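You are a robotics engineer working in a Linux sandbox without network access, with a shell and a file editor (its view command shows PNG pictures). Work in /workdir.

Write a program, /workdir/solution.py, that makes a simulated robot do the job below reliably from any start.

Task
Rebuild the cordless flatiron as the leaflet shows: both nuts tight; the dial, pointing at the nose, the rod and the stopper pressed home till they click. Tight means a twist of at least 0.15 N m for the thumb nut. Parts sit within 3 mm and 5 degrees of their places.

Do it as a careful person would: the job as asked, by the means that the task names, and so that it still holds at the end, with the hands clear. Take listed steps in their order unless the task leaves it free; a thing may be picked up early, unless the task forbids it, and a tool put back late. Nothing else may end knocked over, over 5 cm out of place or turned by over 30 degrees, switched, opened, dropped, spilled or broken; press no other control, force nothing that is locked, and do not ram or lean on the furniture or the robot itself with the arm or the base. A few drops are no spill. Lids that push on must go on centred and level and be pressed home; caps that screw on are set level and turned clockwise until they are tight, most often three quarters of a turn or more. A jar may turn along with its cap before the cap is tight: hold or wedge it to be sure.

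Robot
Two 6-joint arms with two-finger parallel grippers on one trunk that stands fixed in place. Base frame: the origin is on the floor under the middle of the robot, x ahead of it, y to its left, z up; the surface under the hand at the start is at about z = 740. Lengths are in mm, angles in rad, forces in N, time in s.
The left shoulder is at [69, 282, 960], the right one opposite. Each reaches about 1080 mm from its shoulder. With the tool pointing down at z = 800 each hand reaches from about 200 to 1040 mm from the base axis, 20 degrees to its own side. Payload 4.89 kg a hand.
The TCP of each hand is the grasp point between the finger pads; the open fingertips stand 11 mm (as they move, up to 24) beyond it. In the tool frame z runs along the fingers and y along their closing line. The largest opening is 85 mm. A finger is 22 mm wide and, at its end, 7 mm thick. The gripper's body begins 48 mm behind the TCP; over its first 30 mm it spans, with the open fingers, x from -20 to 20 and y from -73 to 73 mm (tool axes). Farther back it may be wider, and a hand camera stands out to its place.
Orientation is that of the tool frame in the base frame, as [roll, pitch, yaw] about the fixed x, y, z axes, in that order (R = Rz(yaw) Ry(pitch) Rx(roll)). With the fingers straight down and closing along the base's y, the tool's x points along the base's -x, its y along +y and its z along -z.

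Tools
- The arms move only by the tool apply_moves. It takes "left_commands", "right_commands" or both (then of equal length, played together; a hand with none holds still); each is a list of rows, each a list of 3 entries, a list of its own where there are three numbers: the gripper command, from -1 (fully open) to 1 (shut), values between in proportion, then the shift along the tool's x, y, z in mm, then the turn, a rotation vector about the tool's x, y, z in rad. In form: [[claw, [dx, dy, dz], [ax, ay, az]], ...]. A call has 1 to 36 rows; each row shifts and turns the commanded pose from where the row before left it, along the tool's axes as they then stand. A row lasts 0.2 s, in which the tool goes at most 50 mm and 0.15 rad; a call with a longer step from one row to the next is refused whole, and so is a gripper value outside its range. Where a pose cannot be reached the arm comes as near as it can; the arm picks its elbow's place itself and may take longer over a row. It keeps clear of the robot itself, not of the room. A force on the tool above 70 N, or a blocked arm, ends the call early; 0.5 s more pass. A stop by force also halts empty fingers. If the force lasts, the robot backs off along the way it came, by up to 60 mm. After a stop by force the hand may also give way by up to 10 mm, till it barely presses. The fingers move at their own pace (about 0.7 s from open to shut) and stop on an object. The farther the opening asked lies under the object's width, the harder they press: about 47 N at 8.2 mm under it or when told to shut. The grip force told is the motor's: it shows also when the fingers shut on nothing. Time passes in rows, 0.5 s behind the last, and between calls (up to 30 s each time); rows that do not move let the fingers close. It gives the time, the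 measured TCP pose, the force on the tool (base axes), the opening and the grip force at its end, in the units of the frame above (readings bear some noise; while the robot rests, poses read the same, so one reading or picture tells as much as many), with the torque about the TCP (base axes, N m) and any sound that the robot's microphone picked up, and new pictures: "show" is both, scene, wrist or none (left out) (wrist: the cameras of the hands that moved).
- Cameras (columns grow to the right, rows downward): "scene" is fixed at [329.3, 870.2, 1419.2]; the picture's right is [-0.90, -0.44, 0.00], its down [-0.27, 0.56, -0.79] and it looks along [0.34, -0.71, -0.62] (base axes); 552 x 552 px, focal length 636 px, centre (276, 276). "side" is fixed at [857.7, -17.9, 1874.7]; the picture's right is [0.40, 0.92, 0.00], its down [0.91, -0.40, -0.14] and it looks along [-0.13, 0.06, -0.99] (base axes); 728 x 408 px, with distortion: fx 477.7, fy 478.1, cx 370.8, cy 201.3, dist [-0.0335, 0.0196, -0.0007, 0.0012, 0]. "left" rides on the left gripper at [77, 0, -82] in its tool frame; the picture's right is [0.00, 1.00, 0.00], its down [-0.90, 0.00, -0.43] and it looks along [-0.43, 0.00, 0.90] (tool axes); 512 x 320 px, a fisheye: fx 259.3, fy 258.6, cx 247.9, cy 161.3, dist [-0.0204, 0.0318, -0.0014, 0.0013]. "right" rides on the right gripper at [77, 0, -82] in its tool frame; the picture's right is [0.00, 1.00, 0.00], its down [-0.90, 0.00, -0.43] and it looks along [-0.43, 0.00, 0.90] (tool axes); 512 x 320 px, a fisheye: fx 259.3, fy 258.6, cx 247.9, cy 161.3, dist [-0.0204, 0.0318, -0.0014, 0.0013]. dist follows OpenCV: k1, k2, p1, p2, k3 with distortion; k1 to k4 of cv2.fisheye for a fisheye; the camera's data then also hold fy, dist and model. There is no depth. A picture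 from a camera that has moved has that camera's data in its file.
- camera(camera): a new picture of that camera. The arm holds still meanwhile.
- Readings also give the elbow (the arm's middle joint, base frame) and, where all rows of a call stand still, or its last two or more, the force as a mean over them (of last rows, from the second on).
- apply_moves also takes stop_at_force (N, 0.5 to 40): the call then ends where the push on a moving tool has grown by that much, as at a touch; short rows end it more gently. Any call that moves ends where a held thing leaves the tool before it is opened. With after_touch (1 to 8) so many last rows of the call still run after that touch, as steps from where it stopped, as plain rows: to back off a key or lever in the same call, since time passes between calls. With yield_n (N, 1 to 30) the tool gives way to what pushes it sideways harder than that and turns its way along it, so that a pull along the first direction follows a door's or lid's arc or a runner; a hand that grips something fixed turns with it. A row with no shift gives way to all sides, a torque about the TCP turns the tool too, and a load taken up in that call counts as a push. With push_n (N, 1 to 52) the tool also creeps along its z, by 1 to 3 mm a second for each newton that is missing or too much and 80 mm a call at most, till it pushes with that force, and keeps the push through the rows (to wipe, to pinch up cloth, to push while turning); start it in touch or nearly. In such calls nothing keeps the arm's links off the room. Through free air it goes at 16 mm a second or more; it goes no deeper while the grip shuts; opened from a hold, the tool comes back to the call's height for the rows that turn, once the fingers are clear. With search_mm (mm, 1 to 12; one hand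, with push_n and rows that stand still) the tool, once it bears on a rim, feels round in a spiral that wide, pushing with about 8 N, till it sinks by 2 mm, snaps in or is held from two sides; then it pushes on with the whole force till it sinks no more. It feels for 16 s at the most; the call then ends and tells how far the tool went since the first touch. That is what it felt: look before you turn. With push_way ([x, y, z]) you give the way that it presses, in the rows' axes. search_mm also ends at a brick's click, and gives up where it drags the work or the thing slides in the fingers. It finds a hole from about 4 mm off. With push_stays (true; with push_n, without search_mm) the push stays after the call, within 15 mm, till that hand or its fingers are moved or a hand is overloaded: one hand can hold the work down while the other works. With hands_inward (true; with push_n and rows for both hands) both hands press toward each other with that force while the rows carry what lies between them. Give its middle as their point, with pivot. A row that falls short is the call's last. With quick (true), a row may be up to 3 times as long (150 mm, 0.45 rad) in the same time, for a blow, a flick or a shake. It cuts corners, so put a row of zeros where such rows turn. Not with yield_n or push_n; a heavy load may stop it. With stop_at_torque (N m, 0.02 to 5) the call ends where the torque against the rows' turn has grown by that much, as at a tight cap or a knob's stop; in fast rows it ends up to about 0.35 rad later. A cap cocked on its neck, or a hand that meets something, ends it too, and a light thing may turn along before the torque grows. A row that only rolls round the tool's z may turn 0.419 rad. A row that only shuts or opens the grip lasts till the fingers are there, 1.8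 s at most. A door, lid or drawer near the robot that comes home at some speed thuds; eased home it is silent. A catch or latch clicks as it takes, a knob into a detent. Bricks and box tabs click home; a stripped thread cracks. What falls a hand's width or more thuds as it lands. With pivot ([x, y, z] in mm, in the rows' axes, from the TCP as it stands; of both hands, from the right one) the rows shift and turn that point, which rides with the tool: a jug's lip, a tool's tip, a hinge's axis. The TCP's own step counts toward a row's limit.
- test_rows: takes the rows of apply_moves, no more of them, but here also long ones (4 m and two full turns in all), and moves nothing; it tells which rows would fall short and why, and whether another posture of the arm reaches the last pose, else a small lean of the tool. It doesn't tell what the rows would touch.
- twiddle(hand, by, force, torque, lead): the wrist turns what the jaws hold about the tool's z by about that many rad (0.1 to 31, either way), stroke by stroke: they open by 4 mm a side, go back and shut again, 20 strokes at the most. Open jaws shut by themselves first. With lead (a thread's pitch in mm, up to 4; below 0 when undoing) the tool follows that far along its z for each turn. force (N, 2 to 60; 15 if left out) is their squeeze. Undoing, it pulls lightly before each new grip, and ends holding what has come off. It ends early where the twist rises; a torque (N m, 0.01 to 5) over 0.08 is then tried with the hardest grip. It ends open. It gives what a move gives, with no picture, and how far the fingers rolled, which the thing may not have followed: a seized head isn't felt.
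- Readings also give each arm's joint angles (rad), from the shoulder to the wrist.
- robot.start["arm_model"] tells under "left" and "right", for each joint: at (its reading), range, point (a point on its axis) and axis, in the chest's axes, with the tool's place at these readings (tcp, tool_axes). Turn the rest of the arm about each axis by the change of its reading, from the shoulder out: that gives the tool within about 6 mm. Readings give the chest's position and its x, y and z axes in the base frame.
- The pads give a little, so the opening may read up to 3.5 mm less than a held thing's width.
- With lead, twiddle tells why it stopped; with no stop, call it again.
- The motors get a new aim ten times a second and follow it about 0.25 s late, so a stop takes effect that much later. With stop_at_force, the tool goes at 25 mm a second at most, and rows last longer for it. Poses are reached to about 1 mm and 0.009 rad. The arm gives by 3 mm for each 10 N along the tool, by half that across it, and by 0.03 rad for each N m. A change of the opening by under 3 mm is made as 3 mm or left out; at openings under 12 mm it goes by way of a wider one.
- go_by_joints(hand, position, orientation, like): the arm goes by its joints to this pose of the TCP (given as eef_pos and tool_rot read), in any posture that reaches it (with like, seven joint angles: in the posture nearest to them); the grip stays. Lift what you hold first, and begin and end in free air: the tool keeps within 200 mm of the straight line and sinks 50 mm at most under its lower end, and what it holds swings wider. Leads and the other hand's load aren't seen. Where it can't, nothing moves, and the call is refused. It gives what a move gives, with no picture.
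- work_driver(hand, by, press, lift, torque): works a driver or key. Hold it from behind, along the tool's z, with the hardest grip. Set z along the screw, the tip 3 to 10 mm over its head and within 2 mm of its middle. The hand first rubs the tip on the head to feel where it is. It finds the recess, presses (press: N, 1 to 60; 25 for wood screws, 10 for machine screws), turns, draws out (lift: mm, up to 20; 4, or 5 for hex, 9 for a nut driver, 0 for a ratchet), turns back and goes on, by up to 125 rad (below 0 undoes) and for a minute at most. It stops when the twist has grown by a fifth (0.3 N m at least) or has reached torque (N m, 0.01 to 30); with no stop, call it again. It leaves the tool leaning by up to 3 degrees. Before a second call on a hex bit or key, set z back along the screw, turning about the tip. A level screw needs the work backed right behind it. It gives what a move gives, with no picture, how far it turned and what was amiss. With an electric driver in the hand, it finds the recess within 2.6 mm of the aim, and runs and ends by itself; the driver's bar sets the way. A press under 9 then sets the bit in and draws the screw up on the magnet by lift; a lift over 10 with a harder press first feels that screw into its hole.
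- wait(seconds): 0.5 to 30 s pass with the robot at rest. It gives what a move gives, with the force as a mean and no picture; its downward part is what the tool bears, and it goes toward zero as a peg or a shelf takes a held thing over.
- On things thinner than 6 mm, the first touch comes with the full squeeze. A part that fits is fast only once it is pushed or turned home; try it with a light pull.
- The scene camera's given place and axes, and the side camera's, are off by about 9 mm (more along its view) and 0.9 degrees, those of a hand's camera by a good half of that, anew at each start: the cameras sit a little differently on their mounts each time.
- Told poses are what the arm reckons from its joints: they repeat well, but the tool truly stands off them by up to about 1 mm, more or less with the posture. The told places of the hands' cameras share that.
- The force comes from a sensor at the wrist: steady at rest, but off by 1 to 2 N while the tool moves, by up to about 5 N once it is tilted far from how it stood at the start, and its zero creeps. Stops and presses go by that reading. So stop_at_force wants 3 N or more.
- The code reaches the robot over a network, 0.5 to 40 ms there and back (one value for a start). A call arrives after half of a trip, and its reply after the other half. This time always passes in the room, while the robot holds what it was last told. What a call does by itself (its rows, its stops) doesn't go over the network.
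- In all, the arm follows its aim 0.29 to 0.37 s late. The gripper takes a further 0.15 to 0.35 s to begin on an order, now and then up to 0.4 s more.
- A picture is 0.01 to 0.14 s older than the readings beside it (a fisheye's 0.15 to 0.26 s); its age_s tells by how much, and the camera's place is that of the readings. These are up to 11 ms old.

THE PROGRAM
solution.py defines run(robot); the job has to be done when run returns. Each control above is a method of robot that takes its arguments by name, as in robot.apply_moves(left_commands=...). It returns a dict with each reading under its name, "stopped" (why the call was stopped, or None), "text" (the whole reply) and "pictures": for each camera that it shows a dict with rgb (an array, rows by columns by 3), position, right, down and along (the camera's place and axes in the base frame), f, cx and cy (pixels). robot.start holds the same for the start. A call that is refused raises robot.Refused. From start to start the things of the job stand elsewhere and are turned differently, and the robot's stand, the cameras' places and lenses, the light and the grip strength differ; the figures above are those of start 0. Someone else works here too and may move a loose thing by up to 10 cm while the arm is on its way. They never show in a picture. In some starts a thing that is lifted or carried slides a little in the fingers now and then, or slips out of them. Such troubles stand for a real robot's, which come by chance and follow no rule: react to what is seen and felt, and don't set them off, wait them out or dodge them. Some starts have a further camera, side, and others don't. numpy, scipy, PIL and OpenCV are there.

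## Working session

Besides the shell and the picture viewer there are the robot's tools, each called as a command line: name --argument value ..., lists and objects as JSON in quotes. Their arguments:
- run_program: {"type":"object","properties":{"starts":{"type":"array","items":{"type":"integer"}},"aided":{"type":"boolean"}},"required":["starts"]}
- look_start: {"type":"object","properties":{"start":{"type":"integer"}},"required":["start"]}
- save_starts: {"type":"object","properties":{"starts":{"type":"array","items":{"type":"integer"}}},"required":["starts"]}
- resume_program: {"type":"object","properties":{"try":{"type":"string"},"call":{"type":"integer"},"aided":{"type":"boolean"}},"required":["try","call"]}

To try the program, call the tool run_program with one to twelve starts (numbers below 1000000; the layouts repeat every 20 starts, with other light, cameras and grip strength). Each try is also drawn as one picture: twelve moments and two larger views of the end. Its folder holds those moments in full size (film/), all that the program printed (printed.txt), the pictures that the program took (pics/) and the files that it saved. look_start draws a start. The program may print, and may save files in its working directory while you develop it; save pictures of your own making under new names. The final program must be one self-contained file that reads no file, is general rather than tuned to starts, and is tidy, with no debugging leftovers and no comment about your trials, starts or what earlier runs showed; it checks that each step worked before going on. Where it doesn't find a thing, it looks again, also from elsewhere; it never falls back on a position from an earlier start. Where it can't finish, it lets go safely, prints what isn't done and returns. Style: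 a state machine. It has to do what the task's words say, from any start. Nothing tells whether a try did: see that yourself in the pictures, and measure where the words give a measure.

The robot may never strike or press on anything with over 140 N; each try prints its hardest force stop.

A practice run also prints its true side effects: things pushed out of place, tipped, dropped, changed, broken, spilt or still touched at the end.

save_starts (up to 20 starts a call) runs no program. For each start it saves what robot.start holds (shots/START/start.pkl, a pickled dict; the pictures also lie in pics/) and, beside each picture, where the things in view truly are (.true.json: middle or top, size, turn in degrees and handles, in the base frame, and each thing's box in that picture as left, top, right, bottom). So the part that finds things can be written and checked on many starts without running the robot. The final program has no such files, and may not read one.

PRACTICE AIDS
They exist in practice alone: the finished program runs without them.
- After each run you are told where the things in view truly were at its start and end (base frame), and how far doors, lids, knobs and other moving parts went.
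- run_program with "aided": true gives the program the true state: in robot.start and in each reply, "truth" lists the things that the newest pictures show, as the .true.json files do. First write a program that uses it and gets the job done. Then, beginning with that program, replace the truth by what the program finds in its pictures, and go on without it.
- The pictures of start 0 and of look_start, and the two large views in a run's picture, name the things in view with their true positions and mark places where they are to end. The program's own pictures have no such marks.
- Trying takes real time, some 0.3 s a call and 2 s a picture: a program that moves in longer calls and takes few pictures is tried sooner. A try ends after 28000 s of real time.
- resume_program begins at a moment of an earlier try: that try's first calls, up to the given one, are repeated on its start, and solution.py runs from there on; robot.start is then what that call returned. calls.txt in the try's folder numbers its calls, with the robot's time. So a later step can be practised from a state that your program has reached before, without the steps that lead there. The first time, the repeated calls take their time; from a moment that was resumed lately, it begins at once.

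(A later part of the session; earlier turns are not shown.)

```bash
cd /workdir/dev; cat src/70_job.py
```

```text
# --------------------------------------------------------------------------
# The job
# --------------------------------------------------------------------------

SURVEY_PLACES = ((560, 330), (750, 330), (750, 110), (560, 110))
CALIBRATION_VIEWS = ((0, -15, 260), (80, -10, 250), (80, 25, 220), (0, 25, 200), (-80, 25, 220), (-80, -10, 250))
WORK_PLACE = (600, 0)
STAGING_PLACE = (520, 240)
SLIDES = [frame(shift, pitch * DEG * Y) for shift in (0 * Z, 6 * Z, 6 * X, -6 * X) for pitch in (0, 12, -12)]
NUT_TORQUE = 0.25
THREAD_PITCH = 1.0
BRACE_DISTANCE = 116.0
TRIES_PER_PART = 12


class State(Enum):
    SURVEY = auto()
    CALIBRATE = auto()
    SEARCH = auto()
    FIND = auto()
    GRIP = auto()
    SET_DOWN = auto()
    MOUNT = auto()
    PRESS = auto()
    SCREW = auto()
    CHECK = auto()
    RECOVER = auto()
    FINISH = auto()
    DONE = auto()


@dataclass
class Step:
    """What is known of the work on the present part."""
    places: list = None
    fallen: bool = False
    close_ups: list = ()
    grasp: Grasp = None
    spurned: tuple = ()
    hold: np.ndarray = None
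    regrips: int = 0
    second_go: bool = False
    on_iron: bool = False
    fast: bool = False
    tries: int = 0
    failed: State = None
    trouble: str = "no grasp served"


class Job:
    """The state machine: each state has a method of its name, which returns the next state."""

    def __init__(self, robot):
        self.robot, self.room = robot, Room()
        self.arms = left, right = Arm(robot, "left"), Arm(robot, "right")
        left.partner, right.partner = right, left
        self.arm, self.uncalibrated = right, list(self.arms)
        self.to_do, self.overview, self.step = list(PARTS), [], Step()

    def run(self):
        state = State.SURVEY
        while state is not State.DONE:
            if self.step.tries >= TRIES_PER_PART:
                state = State.FINISH
            try:
                state = getattr(self, state.name.lower())()
            except (Setback, self.robot.Refused) as trouble:
                self.step.tries, self.step.trouble = self.step.tries + 1, str(trouble)
                self.step.failed, state = state, State.RECOVER

    @property
    def name(self):
        return self.to_do[0]

    @property
    def part(self):
        return PARTS[self.name]

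    @property
    def iron(self):
        return self.room.things["soleplate"]

    @property
    def seat(self):
        return self.iron.pose @ frame(self.part.seat)

    @property
    def holding(self):
        return self.arm.squeeze > 2 and self.arm.width > self.arm.opening + 0.5

    # ---- moving and looking

    def go(self, goal, arm=None):
        arm = arm or self.arm
        stopped = arm.follow(self.room.route(arm, goal), settle=2)
        if stopped:
            raise Setback(f"the {arm.side} arm stopped on its way: {stopped}")
        arm.trim()

    def park(self, arm):
        if gap(arm.tool, arm.rest)[0] > 10:
            self.go(arm.rest, arm)

    def use(self, arm):
        """Makes this the working arm, with the other one out of its way."""
        self.park(arm.partner)
        self.arm = arm

    def arm_for(self, point):
        left, right = self.arms
        return left if point[1] > 150 else right

    def look(self, tool):
        """A picture from this pose; it also tells anew how a carried part sits in the fingers."""
        self.go(tool)
        view = self.arm.picture()
        if self.arm.load:
            self.check_load(view)
        return view

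    def look_from_first(self, tools, space):
        """A list with the picture from the first of these poses that has so much space, if any has."""
        arm = self.arm
        clear = (tool for tool in tools if self.room.clearance(arm, tool, arm.width, arm.load, spare=1) > space)
        return [self.look(tool) for tool in itertools.islice(clear, 1)]

    def look_at(self, thing, candidates=None, count=2):
        tools = choose_viewpoints(self.room, self.arm, thing, candidates or viewpoints_around(thing), count)
        if not tools:
            raise Setback("there is no clear place to look from")
        return [self.look(tool) for tool in tools]

    def check_load(self, view):
        """Measures how the part sits in the fingers; of pictures that agree, the clearest counts."""
        arm, step, others = self.arm, self.step, self.room.others(*TRAYS)
        before = Thing(arm.load.shape, view.tool @ arm.load.pose, arm.load.score)
        usual = BETWEEN_PADS if before.shape.radius > 45 else AS_GRIPPED
        held = settle(before, [view], usual, BETWEEN_PADS, SLIDES, others, view.tool[:3, :3])
        if held.score < 0.3:
            raise Setback(f"the {self.name} does not show between the fingers as it should")
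        if support(before, [view], others) > held.score - 0.12:
            held = likeliest([before, held])
        view.carried, arm.load = [held], Thing(held.shape, inverse(view.tool) @ held.pose, held.score)
        slide = gap(inverse(step.hold), inverse(arm.load.pose))[0]
        if step.regrips < 2 and (slide > self.part.give or length(step.hold[:3, 2] - arm.load.pose[:3, 2]) > 7 * DEG):
            step.regrips += 1
            raise Setback(f"the {self.name} has slid in the fingers")

    def locate_iron(self, views):
        """Measures where the iron stands, searching ever farther from where it stood."""
        iron, others = self.iron, self.room.others("soleplate", *TRAYS)
        best = fit(iron, views, STANDING, others, (8, 4, 3, 2))
        for shifts, yaws in (((0,), range(-12, 13, 3)), (range(-80, 81, 40), range(-32, 33, 4))):
            if best.score < 0.5:
                poses = [shifted(turned(iron.pose, yaw * DEG * Z, iron.centre), shift)
                         for yaw in yaws for shift in box(shifts, shifts, [0])]
                best = likeliest([best, fit(scan(views, iron.shape, poses, 28)[0], views, STANDING, others)])
        if best.score < 0.4:
            raise Setback("the iron is not where it was")
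        iron.pose, iron.score = shifted(best.pose, (self.room.table - best.pose[2, 3]) * Z), best.score

    def find_on_iron(self, views):
        """The part as it sits in its place, or higher up on its pin."""
        kind, others = KINDS[self.name], self.room.others(self.name, *TRAYS)
        seated = fit(Thing(kind.shape, self.seat), views, SEATED, others, (4, 3, 2))
        if seated.score > 0.55:
            return seated
        poses = [self.seat @ frame(height * Z, yaw * DEG * Z) for yaw in (range(-24, 25, 8) if kind.period else (0,))
                 for height in np.arange(3, self.part.entry - self.part.seat[2] + 3, 4)]
        higher = likeliest(fit(guess, views, FREE, others) for guess in scan(views, kind.shape, poses, 4))
        return higher if higher.score > seated.score + 0.12 else seated

    def let_go(self):
        """Opens the fingers as far as there is room and lifts them clear of the part."""
        arm, room, name = self.arm, self.room, self.name
        thing, arm.load = Thing(arm.load.shape, arm.tool @ arm.load.pose), None
        room.note(name, thing)
        self.step.places = None
        self.step.on_iron = bool(self.room.built) and length((thing.pose - self.seat)[:2, 3]) < 25
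        arm.set_opening(leeway(room, arm, shifted(arm.tool, 2 * Z), self.step.grasp.width, (name,))[0])
        self.withdraw(arm)

    def withdraw(self, arm):
        """Lifts the hand and what it holds straight up until they are clear of everything; an empty hand then opens."""
        widths = [arm.width] if arm.load else [arm.width, 0, FULL_OPENING]
        rise = next((rise for rise in range(0, 150, 10) if all(
            self.room.clearance(arm, shifted(arm.aim, rise * Z), width, arm.load) > 25 for width in widths)), 45)
        stopped = rise and arm.rise(rise)
        if not arm.load and arm.opening < FULL_OPENING:
            arm.set_opening(FULL_OPENING)
        return stopped

    def put_down_here(self):
        self.arm.lower(self.room.table + 20, 25, 4)
        self.arm.bear_down(3)
        self.let_go()

    # ---- states

    def survey(self):
        """Looks over the table from high up and finds the large things."""
        self.overview = []
        for arm in self.arms:
            self.use(arm)
            places = [tool_pose((x - 30 * self.step.tries, arm.outward * y, 1060)) for x, y in SURVEY_PLACES]
            views = [self.look(tool) for tool in [arm.rest] + places]
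            arm.camera.balance(views, box(range(420, 580, 5), range(-400, 400, 5), [self.room.table]))
            self.overview += views
        self.room.map_table(self.overview)
        for name in KINDS:
            if name not in ("dial", "stopper") and not self.room.find(name, self.overview) and not KINDS[name].loose:
                raise Setback(f"the {name} is nowhere to be seen")
        self.room.add_blocks(self.overview)
        self.room.bare |= cells_near(self.iron, 45)
        self.uncalibrated = list(self.arms)
        return State.CALIBRATE

    def calibrate(self):
        """Views an arm's tray from several sides, to learn its camera and to see the small parts."""
        arm, room = self.uncalibrated[-1], self.room
        self.use(arm)
        target = max(room.trays, key=lambda tray: arm.outward * tray.centre[1]).centre
        views = [view for view in self.overview if view.camera is arm.camera]
        for yaw, back, distance in CALIBRATION_VIEWS:
            poses = (view_pose(target - nearer * X, distance, yaw * DEG, back * DEG) for nearer in range(20, 320, 30))
            views += self.look_from_first(poses, 25)
        things = room.others("leaflet", "rod", "stopper", *TRAYS)
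        calibrate(arm.camera, views, things, [room.things["leaflet"]])
        for name, thing in room.things.items():
            chosen = best_views(views, thing, count=4)
            if thing not in things and chosen and arm.outward * thing.centre[1] > -100:
                room.things[name] = fit(scan(chosen, thing.shape, [thing.pose], 16)[0], chosen, FLAT)
        for name in self.to_do:
            known = room.things.get(name)
            if not known or known.score < 0.55:
                found = room.guesses(name, views[-len(CALIBRATION_VIEWS):], KINDS[name].rests)
                if found and found[0].score > (known.score if known else KINDS[name].least):
                    room.note(name, found[0])
        self.uncalibrated.pop()
        return State.CALIBRATE if self.uncalibrated else State.FIND

    def search(self):
        """Looks for the part where it was last seen, then place by place all over the table."""
        room, name, step = self.room, self.name, self.step
        if step.places is None:
            last = room.last_seen.get(name, room.trays[0].centre)
            places = [*box((480, 680, 880), (-450, -200, 50, 300, 550), [room.table])]
            places = sorted((place for place in places if room.top[cell_of(place)]), key=lambda p: length(p - last))
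            step.places = [last] + [tray.centre for tray in room.trays if not step.fallen] + places
        while step.places:
            patch = Thing(SEARCH_PATCH, frame((*step.places.pop(0)[:2], room.table)))
            self.use(self.arm_for(patch.centre))
            views = [self.look(tool) for tool in choose_viewpoints(room, self.arm, patch, viewpoints_around(patch))]
            room.refresh(views)
            if views and room.find(name, views, fallen=step.fallen):
                return State.FIND
        step.places, step.tries, step.fallen, step.on_iron = None, step.tries + 2, True, bool(self.room.built)
        raise Setback(f"the {name} is nowhere to be seen")

    def find(self):
        """Takes a close look at the next part and measures how it lies."""
        room, name, step = self.room, self.name, self.step
        if name not in room.things:
            return State.SEARCH
        self.use(self.arm_for(room.things[name].centre))
        step.close_ups = self.look_at(room.things[name])
        room.refresh(step.close_ups, name)
        return State.GRIP if room.measure(name, step.close_ups, step.fallen) else State.SEARCH

    def seat_goals(self):
        return [(0, pose) for pose in alike(self.name, self.seat)]

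    def staging_goals(self):
        """Lists of poses in which to lay the part down for a better grasp, the most useful first."""
        kind = KINDS[self.name]
        if self.name == "soleplate":
            spot = self.room.free_spot(self.name, WORK_PLACE, 125, 70)
        else:
            spot = self.room.free_spot(self.name, STAGING_PLACE * np.array([1, self.arm.outward]),
                                       kind.shape.radius + 70)
        tiers = [(kind.rests[0], (0, 15, -15, 30, -30))] + [(rest, range(-180, 180, 15)) for rest in kind.rests + kind.upsets]
        for rest, yaws in tiers:
            yield [(abs(yaw) / 15 + above, pose) for yaw in yaws for above in (0, 3, 6)
                   for pose in alike(self.name, resting(kind.shape, rest, yaw * DEG, spot + above * Z))]

    def plan(self):
        """Picks a grasp that serves to mount the part or, failing that, to lay it down better."""
        step = self.step
        untried = [grasp for grasp in self.part.grasps if grasp not in step.spurned]
        plans = [(State.SET_DOWN, untried, goals) for goals in self.staging_goals()]
        if self.room.built and (step.on_iron or self.room.lies_plainly(self.name)):
            direct = [grasp for grasp in untried if grasp.pitch in self.part.mount_pitches]
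            plans.insert(0, (State.MOUNT, direct, self.seat_goals()))
        for ignore in ((), self.to_do):
            for state, candidates, goals in plans:
                step.grasp = choose_grasp(self.room, self.arm, self.name, candidates, goals, ignore)
                if step.grasp:
                    return state
        step.spurned = ()
        raise Setback(f"the fingers cannot get at the {self.name}")

    def grip(self):
        """Picks the part up, having made sure at the last moment that it is still there."""
        arm, room, name, step = self.arm, self.room, self.name, self.step
        next_state, thing = self.plan(), room.things[name]
        grasp, spurned = step.grasp, step.spurned
        step.spurned += (grasp,)
        tool = grasping_tool(thing, grasp)
        above = shifted(tool, (thing.corners[:, 2].max() - tool[2, 3] + 45) * Z)
        view = self.look(above)
        room.refresh([view], name)
        again = fit(thing, [view], FLAT, room.others(name))
        if gap(again.pose, thing.pose)[0] > 4 or again.score < 0.55 * thing.score:
            step.spurned = spurned
            raise Setback(f"the {name} has moved")
        thing = fit(thing, step.close_ups + [view], FLAT, room.others(name), (3, 2))
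        tool = grasping_tool(thing, grasp)
        opening = leeway(room, arm, tool, grasp.width, (name,))[0]
        arm.set_opening(opening)
        above = shifted(tool, (above[2, 3] - tool[2, 3] - 8) * Z)
        arm.slide(above)
        arm.home_in(above)
        if arm.lower(tool[2, 3], 25, 7) and arm.tool[2, 3] > tool[2, 3] + 1.5:
            raise Setback(f"the fingers met something on their way to the {name}")
        if arm.set_opening(grasp.width - self.part.pinch) or abs(arm.width + 1 - grasp.width) > 5:
            arm.set_opening(opening)
            raise Setback(f"the fingers did not close on the {name}")
        step.hold = inverse(grasp.pose) if grasp.cant else inverse(arm.tool) @ thing.pose
        step.spurned, step.second_go = (), False
        arm.load = Thing(room.things.pop(name).shape, step.hold)
        if self.withdraw(arm) or not self.holding:
            raise Setback(f"the {name} did not come up")
        return next_state

    def release_pose(self, goal_lists):
        """The tool pose that puts the held part at a goal of the first list that allows it."""
        for goals in goal_lists:
            tool = choose_release(self.room, self.arm, self.name, inverse(self.arm.load.pose), self.step.grasp.width,
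                                  [(cost, shifted(goal, 2 * Z)) for cost, goal in goals])[1]
            if tool is not None:
                return shifted(tool, -2 * Z)
        raise Setback(f"the {self.name} sits too badly in the fingers")

    def set_down(self):
        """Lays the part on a free place of the table."""
        arm, tool = self.arm, self.release_pose(self.staging_goals())
        self.step.tries += 1
        self.go(shifted(tool, 22 * Z))
        arm.lower(tool[2, 3] + 2, 15, 5)
        arm.bear_down(4)
        self.let_go()
        return State.FIND if self.room.built else State.CHECK

    def mount(self):
        """Measures the iron and the part in the fingers, then lowers the one onto the other."""
        arm, part = self.arm, self.part
        first_go, self.step.second_go = not self.step.second_go, False
        tool = self.release_pose([self.seat_goals()])
        turn = inverse(self.seat) @ tool @ arm.load.pose
        on_table, aside = shifted(tool, -part.seat[2] * Z), arm.aim[1, 3] - tool[1, 3]
        side, travel = np.copysign(1, aside), part.entry - part.seat[2]
        views = self.look_from_first([shifted(on_table, (0, side * 160, height)) for height in range(50, 200, 25)], 20)
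        views += self.look_at(self.iron, viewpoints_beside(shifted(on_table, (STUD_TOP + 20) * Z), side), 1)
        self.locate_iron(views)
        hover = max(travel + 14, STUD_TOP - 15 - part.seat[2])
        views.append(self.look(shifted(self.seat @ turn @ inverse(arm.load.pose), hover * Z)))
        self.locate_iron(views)
        tool = self.seat @ turn @ inverse(arm.load.pose)
        above = shifted(tool, (travel + 5) * Z)
        arm.slide(above, 30)
        arm.home_in(above)
        arm.clicked, seated = False, tool[2, 3]
        for height, speed in ((max(travel - 7, 2), 6), (2, 25)):
            if arm.aim[2, 3] > seated + height + 1 and arm.lower(seated + height, speed, 9):
                break
        arm.bear_down(7)
        if arm.tool[2, 3] > seated + part.slack:
            arm.bear_down(12, search_mm=4)
            arm.bear_down(7)
        if not self.holding or arm.tool[2, 3] > seated + part.slack:
            self.step.second_go = first_go
            raise Setback(f"the {self.name} did not go down into its place")
        self.let_go()
        return State.CHECK

    def press(self):
        """Presses the part home with the shut fingertips, no harder than it takes to make it click."""
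        arm, top = self.arm, moved(self.seat, KINDS[self.name].shape.high[2] * Z)
        tool = tool_pose(top + fingertip(0) * Z, yaw_of(self.iron.pose))
        self.withdraw(arm)
        arm.set_opening(0)
        self.go(shifted(tool, 14 * Z))
        arm.lower(tool[2, 3] + 4, 15, 4)
        for force in (15, 26, 38, 52):
            arm.bear_down(force, 5)
            if arm.clicked:
                break
        self.step.fast = arm.clicked
        self.withdraw(arm)
        if not self.step.fast:
            raise Setback(f"the {self.name} did not click")
        return State.CHECK

    def screw(self):
        """Turns the nut clockwise until it is tight, while the other hand keeps the iron from turning along."""
        arm, helper, width = self.arm, self.arm.partner, self.step.grasp.width
        tool = tool_pose(self.seat[:3, 3] + (fingertip(width) + 4) * Z, yaw_of(self.iron.pose))
        self.go(shifted(tool, 30 * Z))
        arm.set_opening(width + 12)
        arm.home_in(tool)
        away = np.sign(REAR_X / 2 - self.part.seat[0]) * self.seat[:3, 0]
        with self.room.including(Thing(TURNING_HAND, self.seat)):
            brace = shifted(choose_brace(self.room, helper, self.seat[:3, 3] + BRACE_DISTANCE * away, away), 14 * Z)
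            helper.set_opening(0)
            self.go(brace @ frame(-60 * Z), helper)
            helper.slide(brace, 100, settle=2)
            helper.lower(brace[2, 3] - 11, 20, 5)
            if helper.bear_down(15, push_stays=True) or abs(helper.tool[2, 3] + 15 - brace[2, 3]) > 6:
                raise Setback("the steadying hand did not come to rest on the handle")
            for _ in range(6):
                if arm.lower(tool[2, 3], 25, 6):
                    raise Setback(f"the fingers did not get around the {self.name}")
                report = arm.twiddle(by=25, force=15, torque=NUT_TORQUE, lead=THREAD_PITCH)
                self.step.fast = "rose to the torque asked for" in report
                if "stopped" in report:
                    break
            helper.rise(14)
            helper.slide(brace @ frame(-60 * Z))
            self.park(helper)
        helper.set_opening(FULL_OPENING)
        self.withdraw(arm)
        if not self.step.fast:
            raise Setback(f"the {self.name} did not get tight")
        return State.CHECK

    def check(self):
        """Looks whether the part sits in its place, and sends it on to be made fast or to be set on anew."""
        room, name, step, part = self.room, self.name, self.step, self.part
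        if self.room.built:
            room.things[name] = Thing(KINDS[name].shape, self.seat)
            step.close_ups = self.look_at(room.things[name])
            self.locate_iron(step.close_ups)
            seen = room.things[name] = self.find_on_iron(step.close_ups)
            aside, above, askew = misplacement(name, seen.pose, self.seat)
            if seen.score < 0.45 or aside > 6:
                step.on_iron, step.fallen = step.fast, True
                del room.things[name]
                raise Setback(f"the {name} does not show on the iron")
            if step.fast and (above > 3 or askew > 5 * DEG):
                raise Setback(f"the {name} is fast, but not in its place")
            if not step.fast and (above > part.slack + 0.5 or askew > part.play):
                step.tries, step.on_iron = step.tries + 1, True
                return State.GRIP
            if part.fastening and not step.fast:
                return State[part.fastening.upper()]
            del room.things[name]
        elif not room.measure(name, self.look_at(self.iron)):
            raise Setback("the soleplate is not where it was put")
        self.room.built += (self.to_do.pop(0),)
        self.iron.shape, self.step = assembled(self.room.built), Step()
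        return State.FIND if self.to_do else State.FINISH

    def recover(self):
        """Gets the hands out of whatever went wrong and picks the state from which to go on."""
        arm, step = self.arm, self.step
        if arm.load and not self.holding:
            self.let_go()
            self.room.note(self.name, None)
            step.fallen = True
        elif arm.load and step.failed is State.SET_DOWN:
            self.put_down_here()
        self.withdraw(arm.partner)
        self.withdraw(arm)
        if self.uncalibrated:
            return State.SURVEY
        self.park(arm.partner)
        if arm.load:
            return State.MOUNT if step.second_go else State.SET_DOWN
        return State.CHECK if step.on_iron else State.FIND

    def finish(self):
        """Lays down what is still held, takes the hands clear and tells what, if anything, is left undone."""
        for lay_down in (self.set_down, self.put_down_here):
            with suppress(Setback, self.robot.Refused):
                if self.arm.load:
                    lay_down()
        for arm in self.arms:
            with suppress(Setback, self.robot.Refused):
                self.withdraw(arm)
                self.park(arm)
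        if self.to_do:
            print(f"Not done: {', '.join(self.to_do)} ({self.step.trouble}).")
        else:
            print("The iron is rebuilt: both nuts are tight; the dial, the stopper and the rod have clicked.")
        return State.DONE


def run(robot):
    Job(robot).run()
```

```bash
cd /workdir/dev; cat src/25_parts.py src/50_room.py src/60_planning.py
```

```text
# --------------------------------------------------------------------------
# The parts: how each is held, where it goes and how it is made fast
# --------------------------------------------------------------------------

ANY_YAW = tuple(range(0, 360, 15))


@dataclass(frozen=True, eq=False)
class Grasp:
    """The tool's pose in a part's frame, with the part's width there; `cant` leans the hand sideways to reach far."""
    pose: np.ndarray
    width: float
    pitch: float
    cant: float
    cost: float


def grasps(point, width, yaws, tips, pitches=(0, 12, 30), cost=0.0):
    """Grasps about a point, angles in degrees; `tips` are the fingertips' offsets (aside, beyond) from it, best first."""
    result = []
    pitches = sorted({(i, sign * pitch) for i, pitch in enumerate(pitches) for sign in (1, -1)})
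    for yaw, (i, pitch), (j, (aside, beyond)) in itertools.product(yaws, pitches, enumerate(tips)):
        pose = tool_pose(point, yaw * DEG) @ frame(turn=pitch * DEG * Y) @ frame((aside, 0, beyond - fingertip(width)))
        result += [Grasp(pose, width, pitch, cant * DEG, cost + 0.7 * i + 0.7 * j + abs(cant))
                   for cant in ((0, 10, -10) if pitch == 0 else (0,))]
    return result


def straight(*depths):
    return [(0, depth) for depth in depths]


SLANTED_TIPS = [(0, 7), (0, 4.5), (5.5, 5), (-5.5, 5), (0, 2), (4, 3), (-4, 3), (0, -1.5)]
PLUG_PITCHES = (0, 45, 50, 40, 90, 180, 75, 105, 135)
PLUG_MOUNTS = (0, -40, -45, -50)
RIGHTING = (45, 135)


@dataclass(frozen=True, eq=False)
class Part:
    """How a part is handled.

    `seat` is where its origin ends up in the iron, `entry` the height at which it meets its pin or hole,
    `pinch` how far under its width the fingers are asked to close, `play` how askew it may sit before
    it is made fast, and `give` how far it may slide in the fingers before it is gripped anew.
    """
    grasps: list
    seat: tuple = (0, 0, 0)
    entry: float = 0.0
    mount_pitches: tuple = (0,)
    fastening: str = ""
    pinch: float = 9.0
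    play: float = 12 * DEG
    give: float = 2.6

    @property
    def slack(self):
        """How far above its seat the part may come to rest before it is made fast."""
        return {"press": 5.0, "screw": 7.5}.get(self.fastening, 2.5)


PARTS = {
    "soleplate": Part(grasps((0, 0, 100), 6, (90, 270), straight(29), (0,))
                      + grasps((REAR_X, 0, 100), 6, (90, 270), straight(29), (0,), cost=3)),
    "gasket": Part(grasps((0, 0, 4.7), 21.8, ANY_YAW, straight(3.2, 2, 0.5, -1.5))
                   + grasps((0, 0, 4.7), 21.8, (0, 180), straight(2, 0.5), RIGHTING, cost=3),
                   (NOZZLE_X, 0, SOLE_TOP), NOZZLE_TOP, pinch=3.5),
    "skirt": Part([grasp for x in (66, 50, 82, 36, 98)
                   for grasp in grasps((x, 0, 15), 52.7, (0, 180), straight(4), cost=abs(x - 66) / 8)],
                  (0, 0, SOLE_TOP), STUD_TOP),
    "dial": Part(grasps((0, 0, 6), 41, ANY_YAW, straight(3.5, 2, 0)),
                 (SPINDLE_X, 0, SKIRT_TOP), SPINDLE_TOP, fastening="press", play=3 * DEG),
    "heel block": Part(grasps((0, 0, 45), 32.8, (90, 270), straight(20, 12))
                       + grasps((0, 0, 45), 50.4, (0, 180), straight(20, 12))
                       + grasps((0, 0, 27), 33, (90, 270), straight(8), RIGHTING, cost=3)
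                       + grasps((0, 0, 27), 50.6, (0, 180), straight(8), RIGHTING, cost=3),
                       (REAR_X, 0, SKIRT_TOP), STUD_TOP, play=4 * DEG, give=3.5),
    "tank": Part(grasps((6, 0, 24), 52, (0, 180), straight(6))
                 + grasps((13, 0, 45), 60, (90, 270), straight(10), cost=6)
                 + grasps((10, 0, 20), 52, (0, 180), straight(6), RIGHTING, cost=3)
                 + grasps((13, 0, 45), 60, (90, 270), straight(5), (45,), cost=8),
                 (0, 0, SKIRT_TOP), STUD_TOP, play=4 * DEG, give=4),
    "handle": Part([grasp for x in (74, 58, 90, 42, 106)
                    for grasp in grasps((x, 0, 8), 30, (0, 180), straight(5, 2), cost=abs(x - 74) / 8)],
                   (0, 0, TANK_TOP), STUD_TOP, give=5),
    **{name: Part(grasps((0, 0, 8), 23.5, ANY_YAW, straight(5, 3, 1))
                  + grasps((0, 0, 8), 23.5, ANY_YAW, straight(3.5, 1, -1), RIGHTING, cost=3),
                  (x, 0, HANDLE_TOP), STUD_TOP, fastening="screw")
       for name, x in zip(NUTS, (0, REAR_X))},
    "stopper": Part(grasps((0, 0, 15.5), 18, ANY_YAW, SLANTED_TIPS, PLUG_PITCHES)
                    + grasps((0, 0, 10.5), 18, ANY_YAW, straight(1.5), (135,), cost=2),
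                    (FILLER_X, 0, SHELF_TOP - 8), SHELF_TOP, PLUG_MOUNTS, "press"),
    "rod": Part(grasps((0, 0, 50), 18, ANY_YAW, SLANTED_TIPS, PLUG_PITCHES)
                + grasps((0, 0, 28), 9.8, (0, 180), straight(4, 2), (90, 84), cost=4)
                + grasps((0, 0, 14), 9.8, (0, 180), straight(3, 1.5), (90, 84), cost=6),
                (NOZZLE_X, 0, HANDLE_TOP - 40), HANDLE_TOP, PLUG_MOUNTS, "press"),
}


@lru_cache(maxsize=None)
def assembled(names):
    """The shape of the iron with these parts on it."""
    shapes = [(KINDS[name].shape, np.array(PARTS[name].seat)) for name in names]
    return Shape([solid + seat for shape, seat in shapes for solid in shape.solids],
                 [mark + seat for shape, seat in shapes for mark in shape.marks], spacing=3)


def alike(name, pose):
    """The poses in which the part looks and works as in this one."""
    step = KINDS[name].period or 15 * DEG
    return [pose @ frame(turn=yaw * Z) for yaw in np.arange(0, 2 * np.pi - 0.01, step)]


def misplacement(name, pose, seat):
    """How far a part is beside its seat, above it, and turned out of it (for a round part: tilted)."""
    offset = inverse(seat) @ pose
    askew = abs(yaw_of(offset)) if KINDS[name].period else length(swing(Z, offset[:3, 2]))
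    return length(offset[:2, 3]), moved(offset, KINDS[name].shape.centre * (1, 1, 0))[2], askew


def unrolled(pose):
    """The pose of a round part, rolled about its axis until its y is level."""
    axis = pose[:3, 2]
    side = unit(np.cross(Z, axis)) if abs(axis[2]) < 0.995 else unit(np.cross(axis, X))
    return frame(pose[:3, 3], np.stack([np.cross(side, axis), side, axis], 1))


# --------------------------------------------------------------------------
# The room as far as it is known, and ways through it
# --------------------------------------------------------------------------

TILTS = [frame(turn=25 * DEG * axis) for axis in (X, -X, Y, -Y)]


class Room:
    """The table and the things on it."""

    def __init__(self):
        self.table = 740.0
        self.things, self.last_seen, self.built = {}, {}, ()
        self.right_wall, self.back_wall = -np.inf, np.inf
        self.top = self.bare = np.zeros(GRID.shape[:2], bool)

    def others(self, *names):
        return [thing for name, thing in self.things.items() if name not in names]

    @contextmanager
    def including(self, thing):
        """Counts the thing among the obstacles for a while."""
        self.things["passing"] = thing
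        try:
            yield thing
        finally:
            del self.things["passing"]

    @property
    def trays(self):
        return [thing for name, thing in self.things.items() if name in TRAYS]

    def on_tray(self, points):
        inside = [(np.abs(moved(inverse(tray.pose), points)) < TRAY.high)[..., :2].all(-1) for tray in self.trays]
        return np.any(inside, axis=0)

    def floor(self, point):
        """The height of what lies under this point: the table, a tray or the iron."""
        floor = self.table + TRAY_FLOOR * self.on_tray(point)
        if self.built:
            column = box([point[0]], [point[1]], self.table + np.arange(HANDLE_TOP + 1))
            return column[self.things["soleplate"].distance(column) < 0.1, 2].max(initial=floor)
        return floor

    def map_table(self, views):
        """Finds how far the table's top reaches and where it is bare."""
        wood = cv2.morphologyEx(chart(views, WOOD, self.table), cv2.MORPH_OPEN, disc(3))
        if wood.max() > 0.85:
            low, high = np.percentile(GRID[wood > 0.85], [0.2, 99.8], axis=0)
            self.top, self.bare = ((GRID >= low) & (GRID <= high)).all(-1), wood > 0.65
            self.right_wall, self.back_wall = low[1], high[0]

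    def accounted_for(self, name):
        """The things whose colours are not to be taken for this one's; of the iron, only its grey parts."""
        if not KINDS[name].loose or not self.built:
            return self.others(name, *TRAYS * KINDS[name].loose)
        showing = self.built[2:] or self.built
        return self.others(name, "soleplate", *TRAYS) + [
            Thing(KINDS[part].shape, self.things["soleplate"].pose @ frame(PARTS[part].seat))
            for part in showing if {KINDS[name].paint, KINDS[part].paint} <= {WHITE, NEUTRAL, BLACK}]

    def traces(self, name, views):
        """A chart of where the views show the colour of this thing."""
        kind, known = KINDS[name], self.accounted_for(name)
        share = chart(views, kind.paint, self.table + kind.chart_height, known)
        if kind.loose and kind.paint is NEUTRAL:
            bumps = np.maximum(*[chart(views, None, self.table + height, known) for height in (21, 29)])
            share = np.where(self.on_tray(GRID), cv2.dilate(np.clip(bumps / 0.025 - 0.6, 0, 1), disc(1)), share)
        return share * cv2.erode(self.top.astype(np.uint8), disc(10 * kind.loose), borderValue=0)

    def guesses(self, name, views, rests, near=None):
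        """Ways in which the views may show the thing; with `near`, only in that neighbourhood."""
        kind = KINDS[name]
        poses, known = rest_poses(kind, rests), self.others(name, *TRAYS * kind.loose)
        allowed = self.top & (near is None or length((GRID - near)[..., :2]) < 130)
        places = list(itertools.islice(blobs(self.traces(name, views), kind.shape, poses, allowed), 5))
        if near is not None and not any(length((place - near)[:2]) < 8 and strength > 0.8 * kind.painted
                                        for place, strength, _ in places):
            places.append((near * (1, 1, 0), 0.8 * kind.painted, poses))
        found = []
        for place, strength, suited in places:
            suited = [shifted(pose, place + self.floor(place) * Z) for pose in suited]
            chosen = best_views(views, Thing(kind.shape, suited[0]), known)
            chosen = [view for view in chosen if view.camera is chosen[0].camera]
            for guess in scan(chosen, kind.shape, suited, 11 + 0.13 * kind.shape.radius, 2 + len(rests)) if chosen else []:
                thing = fit(guess, chosen, FLAT, known)
                thing.score *= min(1.0, strength / kind.painted)
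                found.append(thing)
        return sorted(found, key=lambda thing: -thing.score)

    def find(self, name, views, near=None, fallen=False):
        """Searches the views for a thing; forgets it where they do not show it."""
        kind = KINDS[name]
        found = self.guesses(name, views, kind.rests + kind.upsets * fallen, near)
        return self.note(name, found[0] if found and found[0].score > kind.least * (0.7 if fallen else 1) else None)

    def measure(self, name, views, fallen=False):
        """Finds in close-ups just how a thing lies, even if it is upset or leans on something."""
        kind, near, others = KINDS[name], self.things[name].centre, self.others(name)
        found = self.guesses(name, views, kind.rests, near)
        if kind.upsets and (fallen or not found or found[0].score < 0.5):
            found = self.guesses(name, views, kind.rests + kind.upsets, near)
        rivals = [thing for thing in found if length(thing.centre - found[0].centre) < kind.shape.radius
                  and (found[0].score < 0.6 or thing.score > found[0].score - 0.1)]
        rivals = [settle(thing, views, FLAT, FREE, TILTS, others, gain=0.03 if self.propped(thing) else 0.15)
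                  for thing in rivals[:4]]
        rivals = [thing for thing in rivals if thing.score > max(kind.least + 0.1, likeliest(rivals).score - 0.1)]
        if not kind.period:
            rivals = [Thing(thing.shape, unrolled(thing.pose), thing.score) for thing in rivals]
        return self.note(name, max(rivals, key=lambda thing: evidence(thing, views), default=None))

    def note(self, name, thing):
        """Records where a thing is, or with None that it is missing; tells which."""
        self.things.pop(name, None)
        if thing:
            self.things[name], self.last_seen[name] = thing, thing.centre
        return bool(thing)

    def propped(self, thing):
        """Whether the thing would reach into a tray if it lay like that."""
        return min(tray.distance(moved(thing.pose, thing.shape.skin)).min() for tray in self.trays) < -1.2

    def lies_plainly(self, name):
        """Whether the thing is well seen and rests on a flat surface, so that its height and tilt are certain."""
        thing = self.things[name]
        level = any(length(thing.pose[2, :3] - frame(turn=rest)[2, :3]) < 0.01 for rest in KINDS[name].rests)
        return level and thing.score > 0.45 and not self.propped(thing)

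    def refresh(self, views, *spared):
        """Looks again for the parts that should be in these views but are not where they were."""
        for name, thing in list(self.things.items()):
            others = self.others(name, *TRAYS)
            shown = [view for view in views if view.scale(thing.centre) > 1 and view.shows(thing.corners, others).all()]
            if KINDS[name].loose and name not in spared and shown:
                if fit(thing, shown, FLAT, others).score < max(KINDS[name].least, 0.6 * thing.score):
                    self.find(name, views, thing.centre)

    def add_blocks(self, views):
        """Gives the two wooden blocks to the tray, and the end of it, where the views show them."""
        tops = [mark.mean(0) + (10, 10, 0) for mark in FITTINGS_TRAY.marks[1:]]
        wood = chart(views, WOOD, self.table + 20)
        options = [(tray, tray.pose @ frame(turn=yaw * Z)) for tray in self.trays for yaw in (0, np.pi)]
        tray, pose = max(options, key=lambda option: sum(wood[cell_of(top)] for top in moved(option[1], tops)))
        tray.shape, tray.pose = FITTINGS_TRAY, pose

    def free_spot(self, name, wish, space, stretch=0.0):
        """A bare place near the wish with that much space about it, and about points `stretch` before and behind."""
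        free = self.bare & self.top & ~np.any([cells_near(thing, 5) for thing in self.others(name)], axis=0)
        room = cv2.distanceTransform(np.pad(free, 1).astype(np.uint8), cv2.DIST_L2, 5)[1:-1, 1:-1] * CELL
        room = cv2.erode(room, np.ones((2 * round(stretch / CELL) + 1, 1)))
        cost = length(GRID[..., :2] - wish) + 4 * np.maximum(0, space - room) + 40 * np.maximum(0, 0.6 * space - room)
        return GRID[np.unravel_index(cost.argmin(), cost.shape)] + self.table * Z

    def room_for(self, body, ignore=(), within=30.0):
        """How far a body stays from the things on the table."""
        skin, least = moved(body.pose, body.shape.skin), within
        for thing in self.others(*ignore):
            if length(thing.centre - body.centre) < thing.shape.radius + body.shape.radius + least:
                near = thing.distance(skin, least + 25).min()
                if near < least + 25:
                    least = min(least, near, body.distance(moved(thing.pose, thing.shape.skin), within).min())
        return least

    def clearance(self, arm, tool, width, load=None, ignore=(), spare=0.0):
        """How far arm, hand and load stay from everything; -inf if the pose is out of reach."""
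        links = arm.links(tool, spare)
        if links is None:
            return -np.inf
        hand = Thing(gripper_shape(round(width)), tool)
        gaps = [self._within_walls(links) - LINK_RADIUS, self._within_walls(hand.corners),
                self.room_for(hand, ignore), arm.room_to_partner(tool)]
        gaps += [thing.distance(links, 90).min() - LINK_RADIUS for thing in self.others(*ignore)]
        if load is not None:
            carried = Thing(load.shape, tool @ load.pose)
            gaps += [self._within_walls(carried.corners), self.room_for(carried, ignore)]
        return min(gaps)

    def _within_walls(self, points):
        return min(points[:, 2].min() - self.table, points[:, 1].min() - self.right_wall,
                   self.back_wall - points[:, 0].max())

    def route(self, arm, goal, **pace):
        """The lowest way to the goal that keeps clear of everything: up, across and down."""
        start = arm.aim

        def free(pose):
            return self.clearance(arm, pose, arm.width, arm.load)

        def raised(pose, height):
            """As near to that height as the arm gets; if need be, nearer to the shoulder."""
            rise = max(0.0, height - pose[2, 3])
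            inward = unit((arm.base - pose[:3, 3]) * (1, 1, 0))
            options = [shifted(pose, rise * (Z + slant * inward)) for slant in (0, 0.3, 0.6)]
            return next((option for option in options if arm.links(option) is not None), options[0])

        ample = min(18.0, 3 + 0.2 * gap(start, goal)[0] + 20 * gap(start, goal)[1])
        at_start, at_goal = min(free(start) - 1.5, 2.0), min(free(goal) - 1.5, 2.0)
        for wanted, height in itertools.product((ample, 3), min(start[2, 3], goal[2, 3]) + np.arange(0, 330, 25)):
            top_start, top_goal = raised(start, height), raised(goal, height)
            legs = [(top_start, top_goal, wanted), (start, top_start, at_start), (top_goal, goal, at_goal)]
            if all(free(pose) >= need for a, b, need in legs for pose in arm.line(a, b, 90, 0.6)):
                corners = [start, top_start, top_goal, goal]
                legs = [arm.line(a, b, **pace) for a, b in itertools.pairwise(corners) if not np.allclose(a, b)]
                return [pose for leg in legs for pose in leg] or [goal]
        raise Setback(f"no clear way for the {arm.side} arm")


# --------------------------------------------------------------------------
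# Choosing grasps and viewpoints
# --------------------------------------------------------------------------

# The gap between each open finger and the part, the sideways slack to everything else, and what that costs.
LEEWAYS = ((9, 5, 0), (6, 3, 1), (4, 2, 2.5), (2.5, 1, 5), (2, 0, 9))


def leeway(room, arm, tool, width, ignore):
    """The opening with which the hand can come down to this pose or leave it, and its cost (inf if none)."""
    def clear(shift, opening):
        return room.clearance(arm, shifted(tool, shift), opening, ignore=ignore) > 0.5

    if clear(0 * Z, width):
        side = unit(tool[:3, 1] * (1, 1, 0))
        nudges = [a * side + b * np.cross(Z, side) for a in (1, -1) for b in (1, -1)]
        for space, slack, cost in LEEWAYS:
            opening = min(width + 2 * space, FULL_OPENING)
            if all(clear(shift, opening) for shift in [slack * nudge for nudge in nudges] + [12 * Z, 30 * Z, 55 * Z]):
                return opening, cost
    return width + 4, np.inf


def strain(arm, tool):
    """A cost for wrist angles far from the easy ones."""
    yaw, lean = attitude(tool)
    return 0.5 * wrapped(yaw - arm.heading(tool)) ** 2 + (np.inf if length(lean) > 56 * DEG else length(lean))


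def cheapest(options, surcharge):
    """The (cost, option) that is least once the slow `surcharge` is added, or (inf, None)."""
    best = (np.inf, None)
    for cost, option in sorted(options, key=lambda pair: pair[0]):
        if cost >= best[0]:
            break
        best = min(best, (cost + surcharge(option), option), key=lambda pair: pair[0])
    return best


def choose_release(room, arm, name, grasp_pose, width, goals):
    """The cost and tool pose that best put the part at one of the goals, each a (cost, pose)."""
    tools = [(cost + strain(arm, goal @ grasp_pose), goal @ grasp_pose) for cost, goal in goals]
    return cheapest(tools, lambda tool: 0.5 * leeway(room, arm, tool, width, (name,))[1])


def grasping_tool(thing, grasp):
    tip = frame(fingertip(grasp.width) * Z)
    return thing.pose @ grasp.pose @ tip @ frame(-abs(grasp.cant) * grasp.width * 0.7 * Z, grasp.cant * X) @ inverse(tip)


def choose_grasp(room, arm, name, candidates, goals, ignore=()):
    """The grasp with which the part can best be taken and put at one of the goals, or None."""
    thing = room.things[name]

    def surcharge(grasp):
        cost = leeway(room, arm, grasping_tool(thing, grasp), grasp.width, (name, *ignore))[1]
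        return cost if cost == np.inf else cost + choose_release(room, arm, name, grasp.pose, grasp.width, goals)[0]

    level = [grasp for grasp in candidates if abs(thing.pose[2, :3] @ grasp.pose[:3, 1]) < 0.15]
    return cheapest([(grasp.cost + strain(arm, grasping_tool(thing, grasp)), grasp) for grasp in level], surcharge)[1]


def choose_brace(room, arm, point, away):
    """A pose in which the shut fingertips rest on the point and the hand leans outward and away from the other."""
    options = []
    for lean, share, flip in itertools.product((35, 42, 50), (0, 0.5, 1, 2), (1, -1)):
        side = unit(arm.outward * Y + share * away)
        tool = tool_pose(point, np.arctan2(*(-flip * side[1::-1]))) @ frame(turn=flip * -lean * DEG * Y)
        tool = tool @ frame((-flip * 11, 0, -fingertip(0)))
        free = min(room.clearance(arm, tool, 0, ignore=("soleplate",), spare=1),
                   room.clearance(arm, tool @ frame(-75 * Z), 0, spare=1))
        options.append((free - 3 * strain(arm, tool), tool))
    worth, tool = max(options, key=lambda option: option[0])
    if worth < 0:
        raise Setback("there is no room to steady the iron")
    return tool


def view_pose(target, distance, yaw=0.0, back=0.0, off_axis=0.0):
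    """The tool pose whose camera has the target in view; `back` leans the camera toward looking straight down."""
    tool = tool_pose((0, 0, 0), yaw) @ frame(turn=back * Y)
    ahead = distance * np.array([0, np.sin(off_axis), np.cos(off_axis)])
    return shifted(tool, target - moved(tool @ CAMERA_MOUNT, ahead))


def viewpoints_around(thing):
    distance = 135 + thing.shape.radius
    return [view_pose(thing.centre, distance + farther, yaw * DEG, back * DEG, off_axis * DEG)
            for farther in (0, 70) for yaw in (0, 50, -50, 100, -100)
            for back, off_axis in ((0, -12), (0, 12), (25, 15))]


def viewpoints_beside(tool, side):
    """Poses to one side for a hand that holds something and is to stay turned as it is."""
    return [shifted(tool, shift) for shift in box((-50, 0, 50, 100), side * np.array([90, 130, 170]), [0])]


def choose_viewpoints(room, arm, thing, candidates, count=2):
    """Clear poses that show much of the thing, large, and from different sides."""
    skin = moved(thing.pose, thing.shape.skin[::1 + len(thing.shape.skin) // 80])
    others = [other for other in room.others(*TRAYS) if other is not thing]
    options = []
    for tool in candidates:
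        if room.clearance(arm, tool, arm.width, arm.load, spare=1) > 12:
            view = arm.preview(tool)
            sights = unit(view.eye - skin)
            worth = (0.05 + view.shows(skin + 3 * sights, others).mean()) ** 2 * view.scale(thing.centre)
            options.append((worth, unit(sights.mean(0)), tool))
    chosen, here = [], arm.aim
    while options and len(chosen) < count:
        _, sight, here = max(options, key=lambda option: option[0] / (4 + len(arm.line(here, option[2])) * ROW_TIME))
        options = [(worth * min(1.0, length(other - sight) / 0.55) ** 2, other, tool) for worth, other, tool in options]
        chosen.append(here)
    return chosen
```

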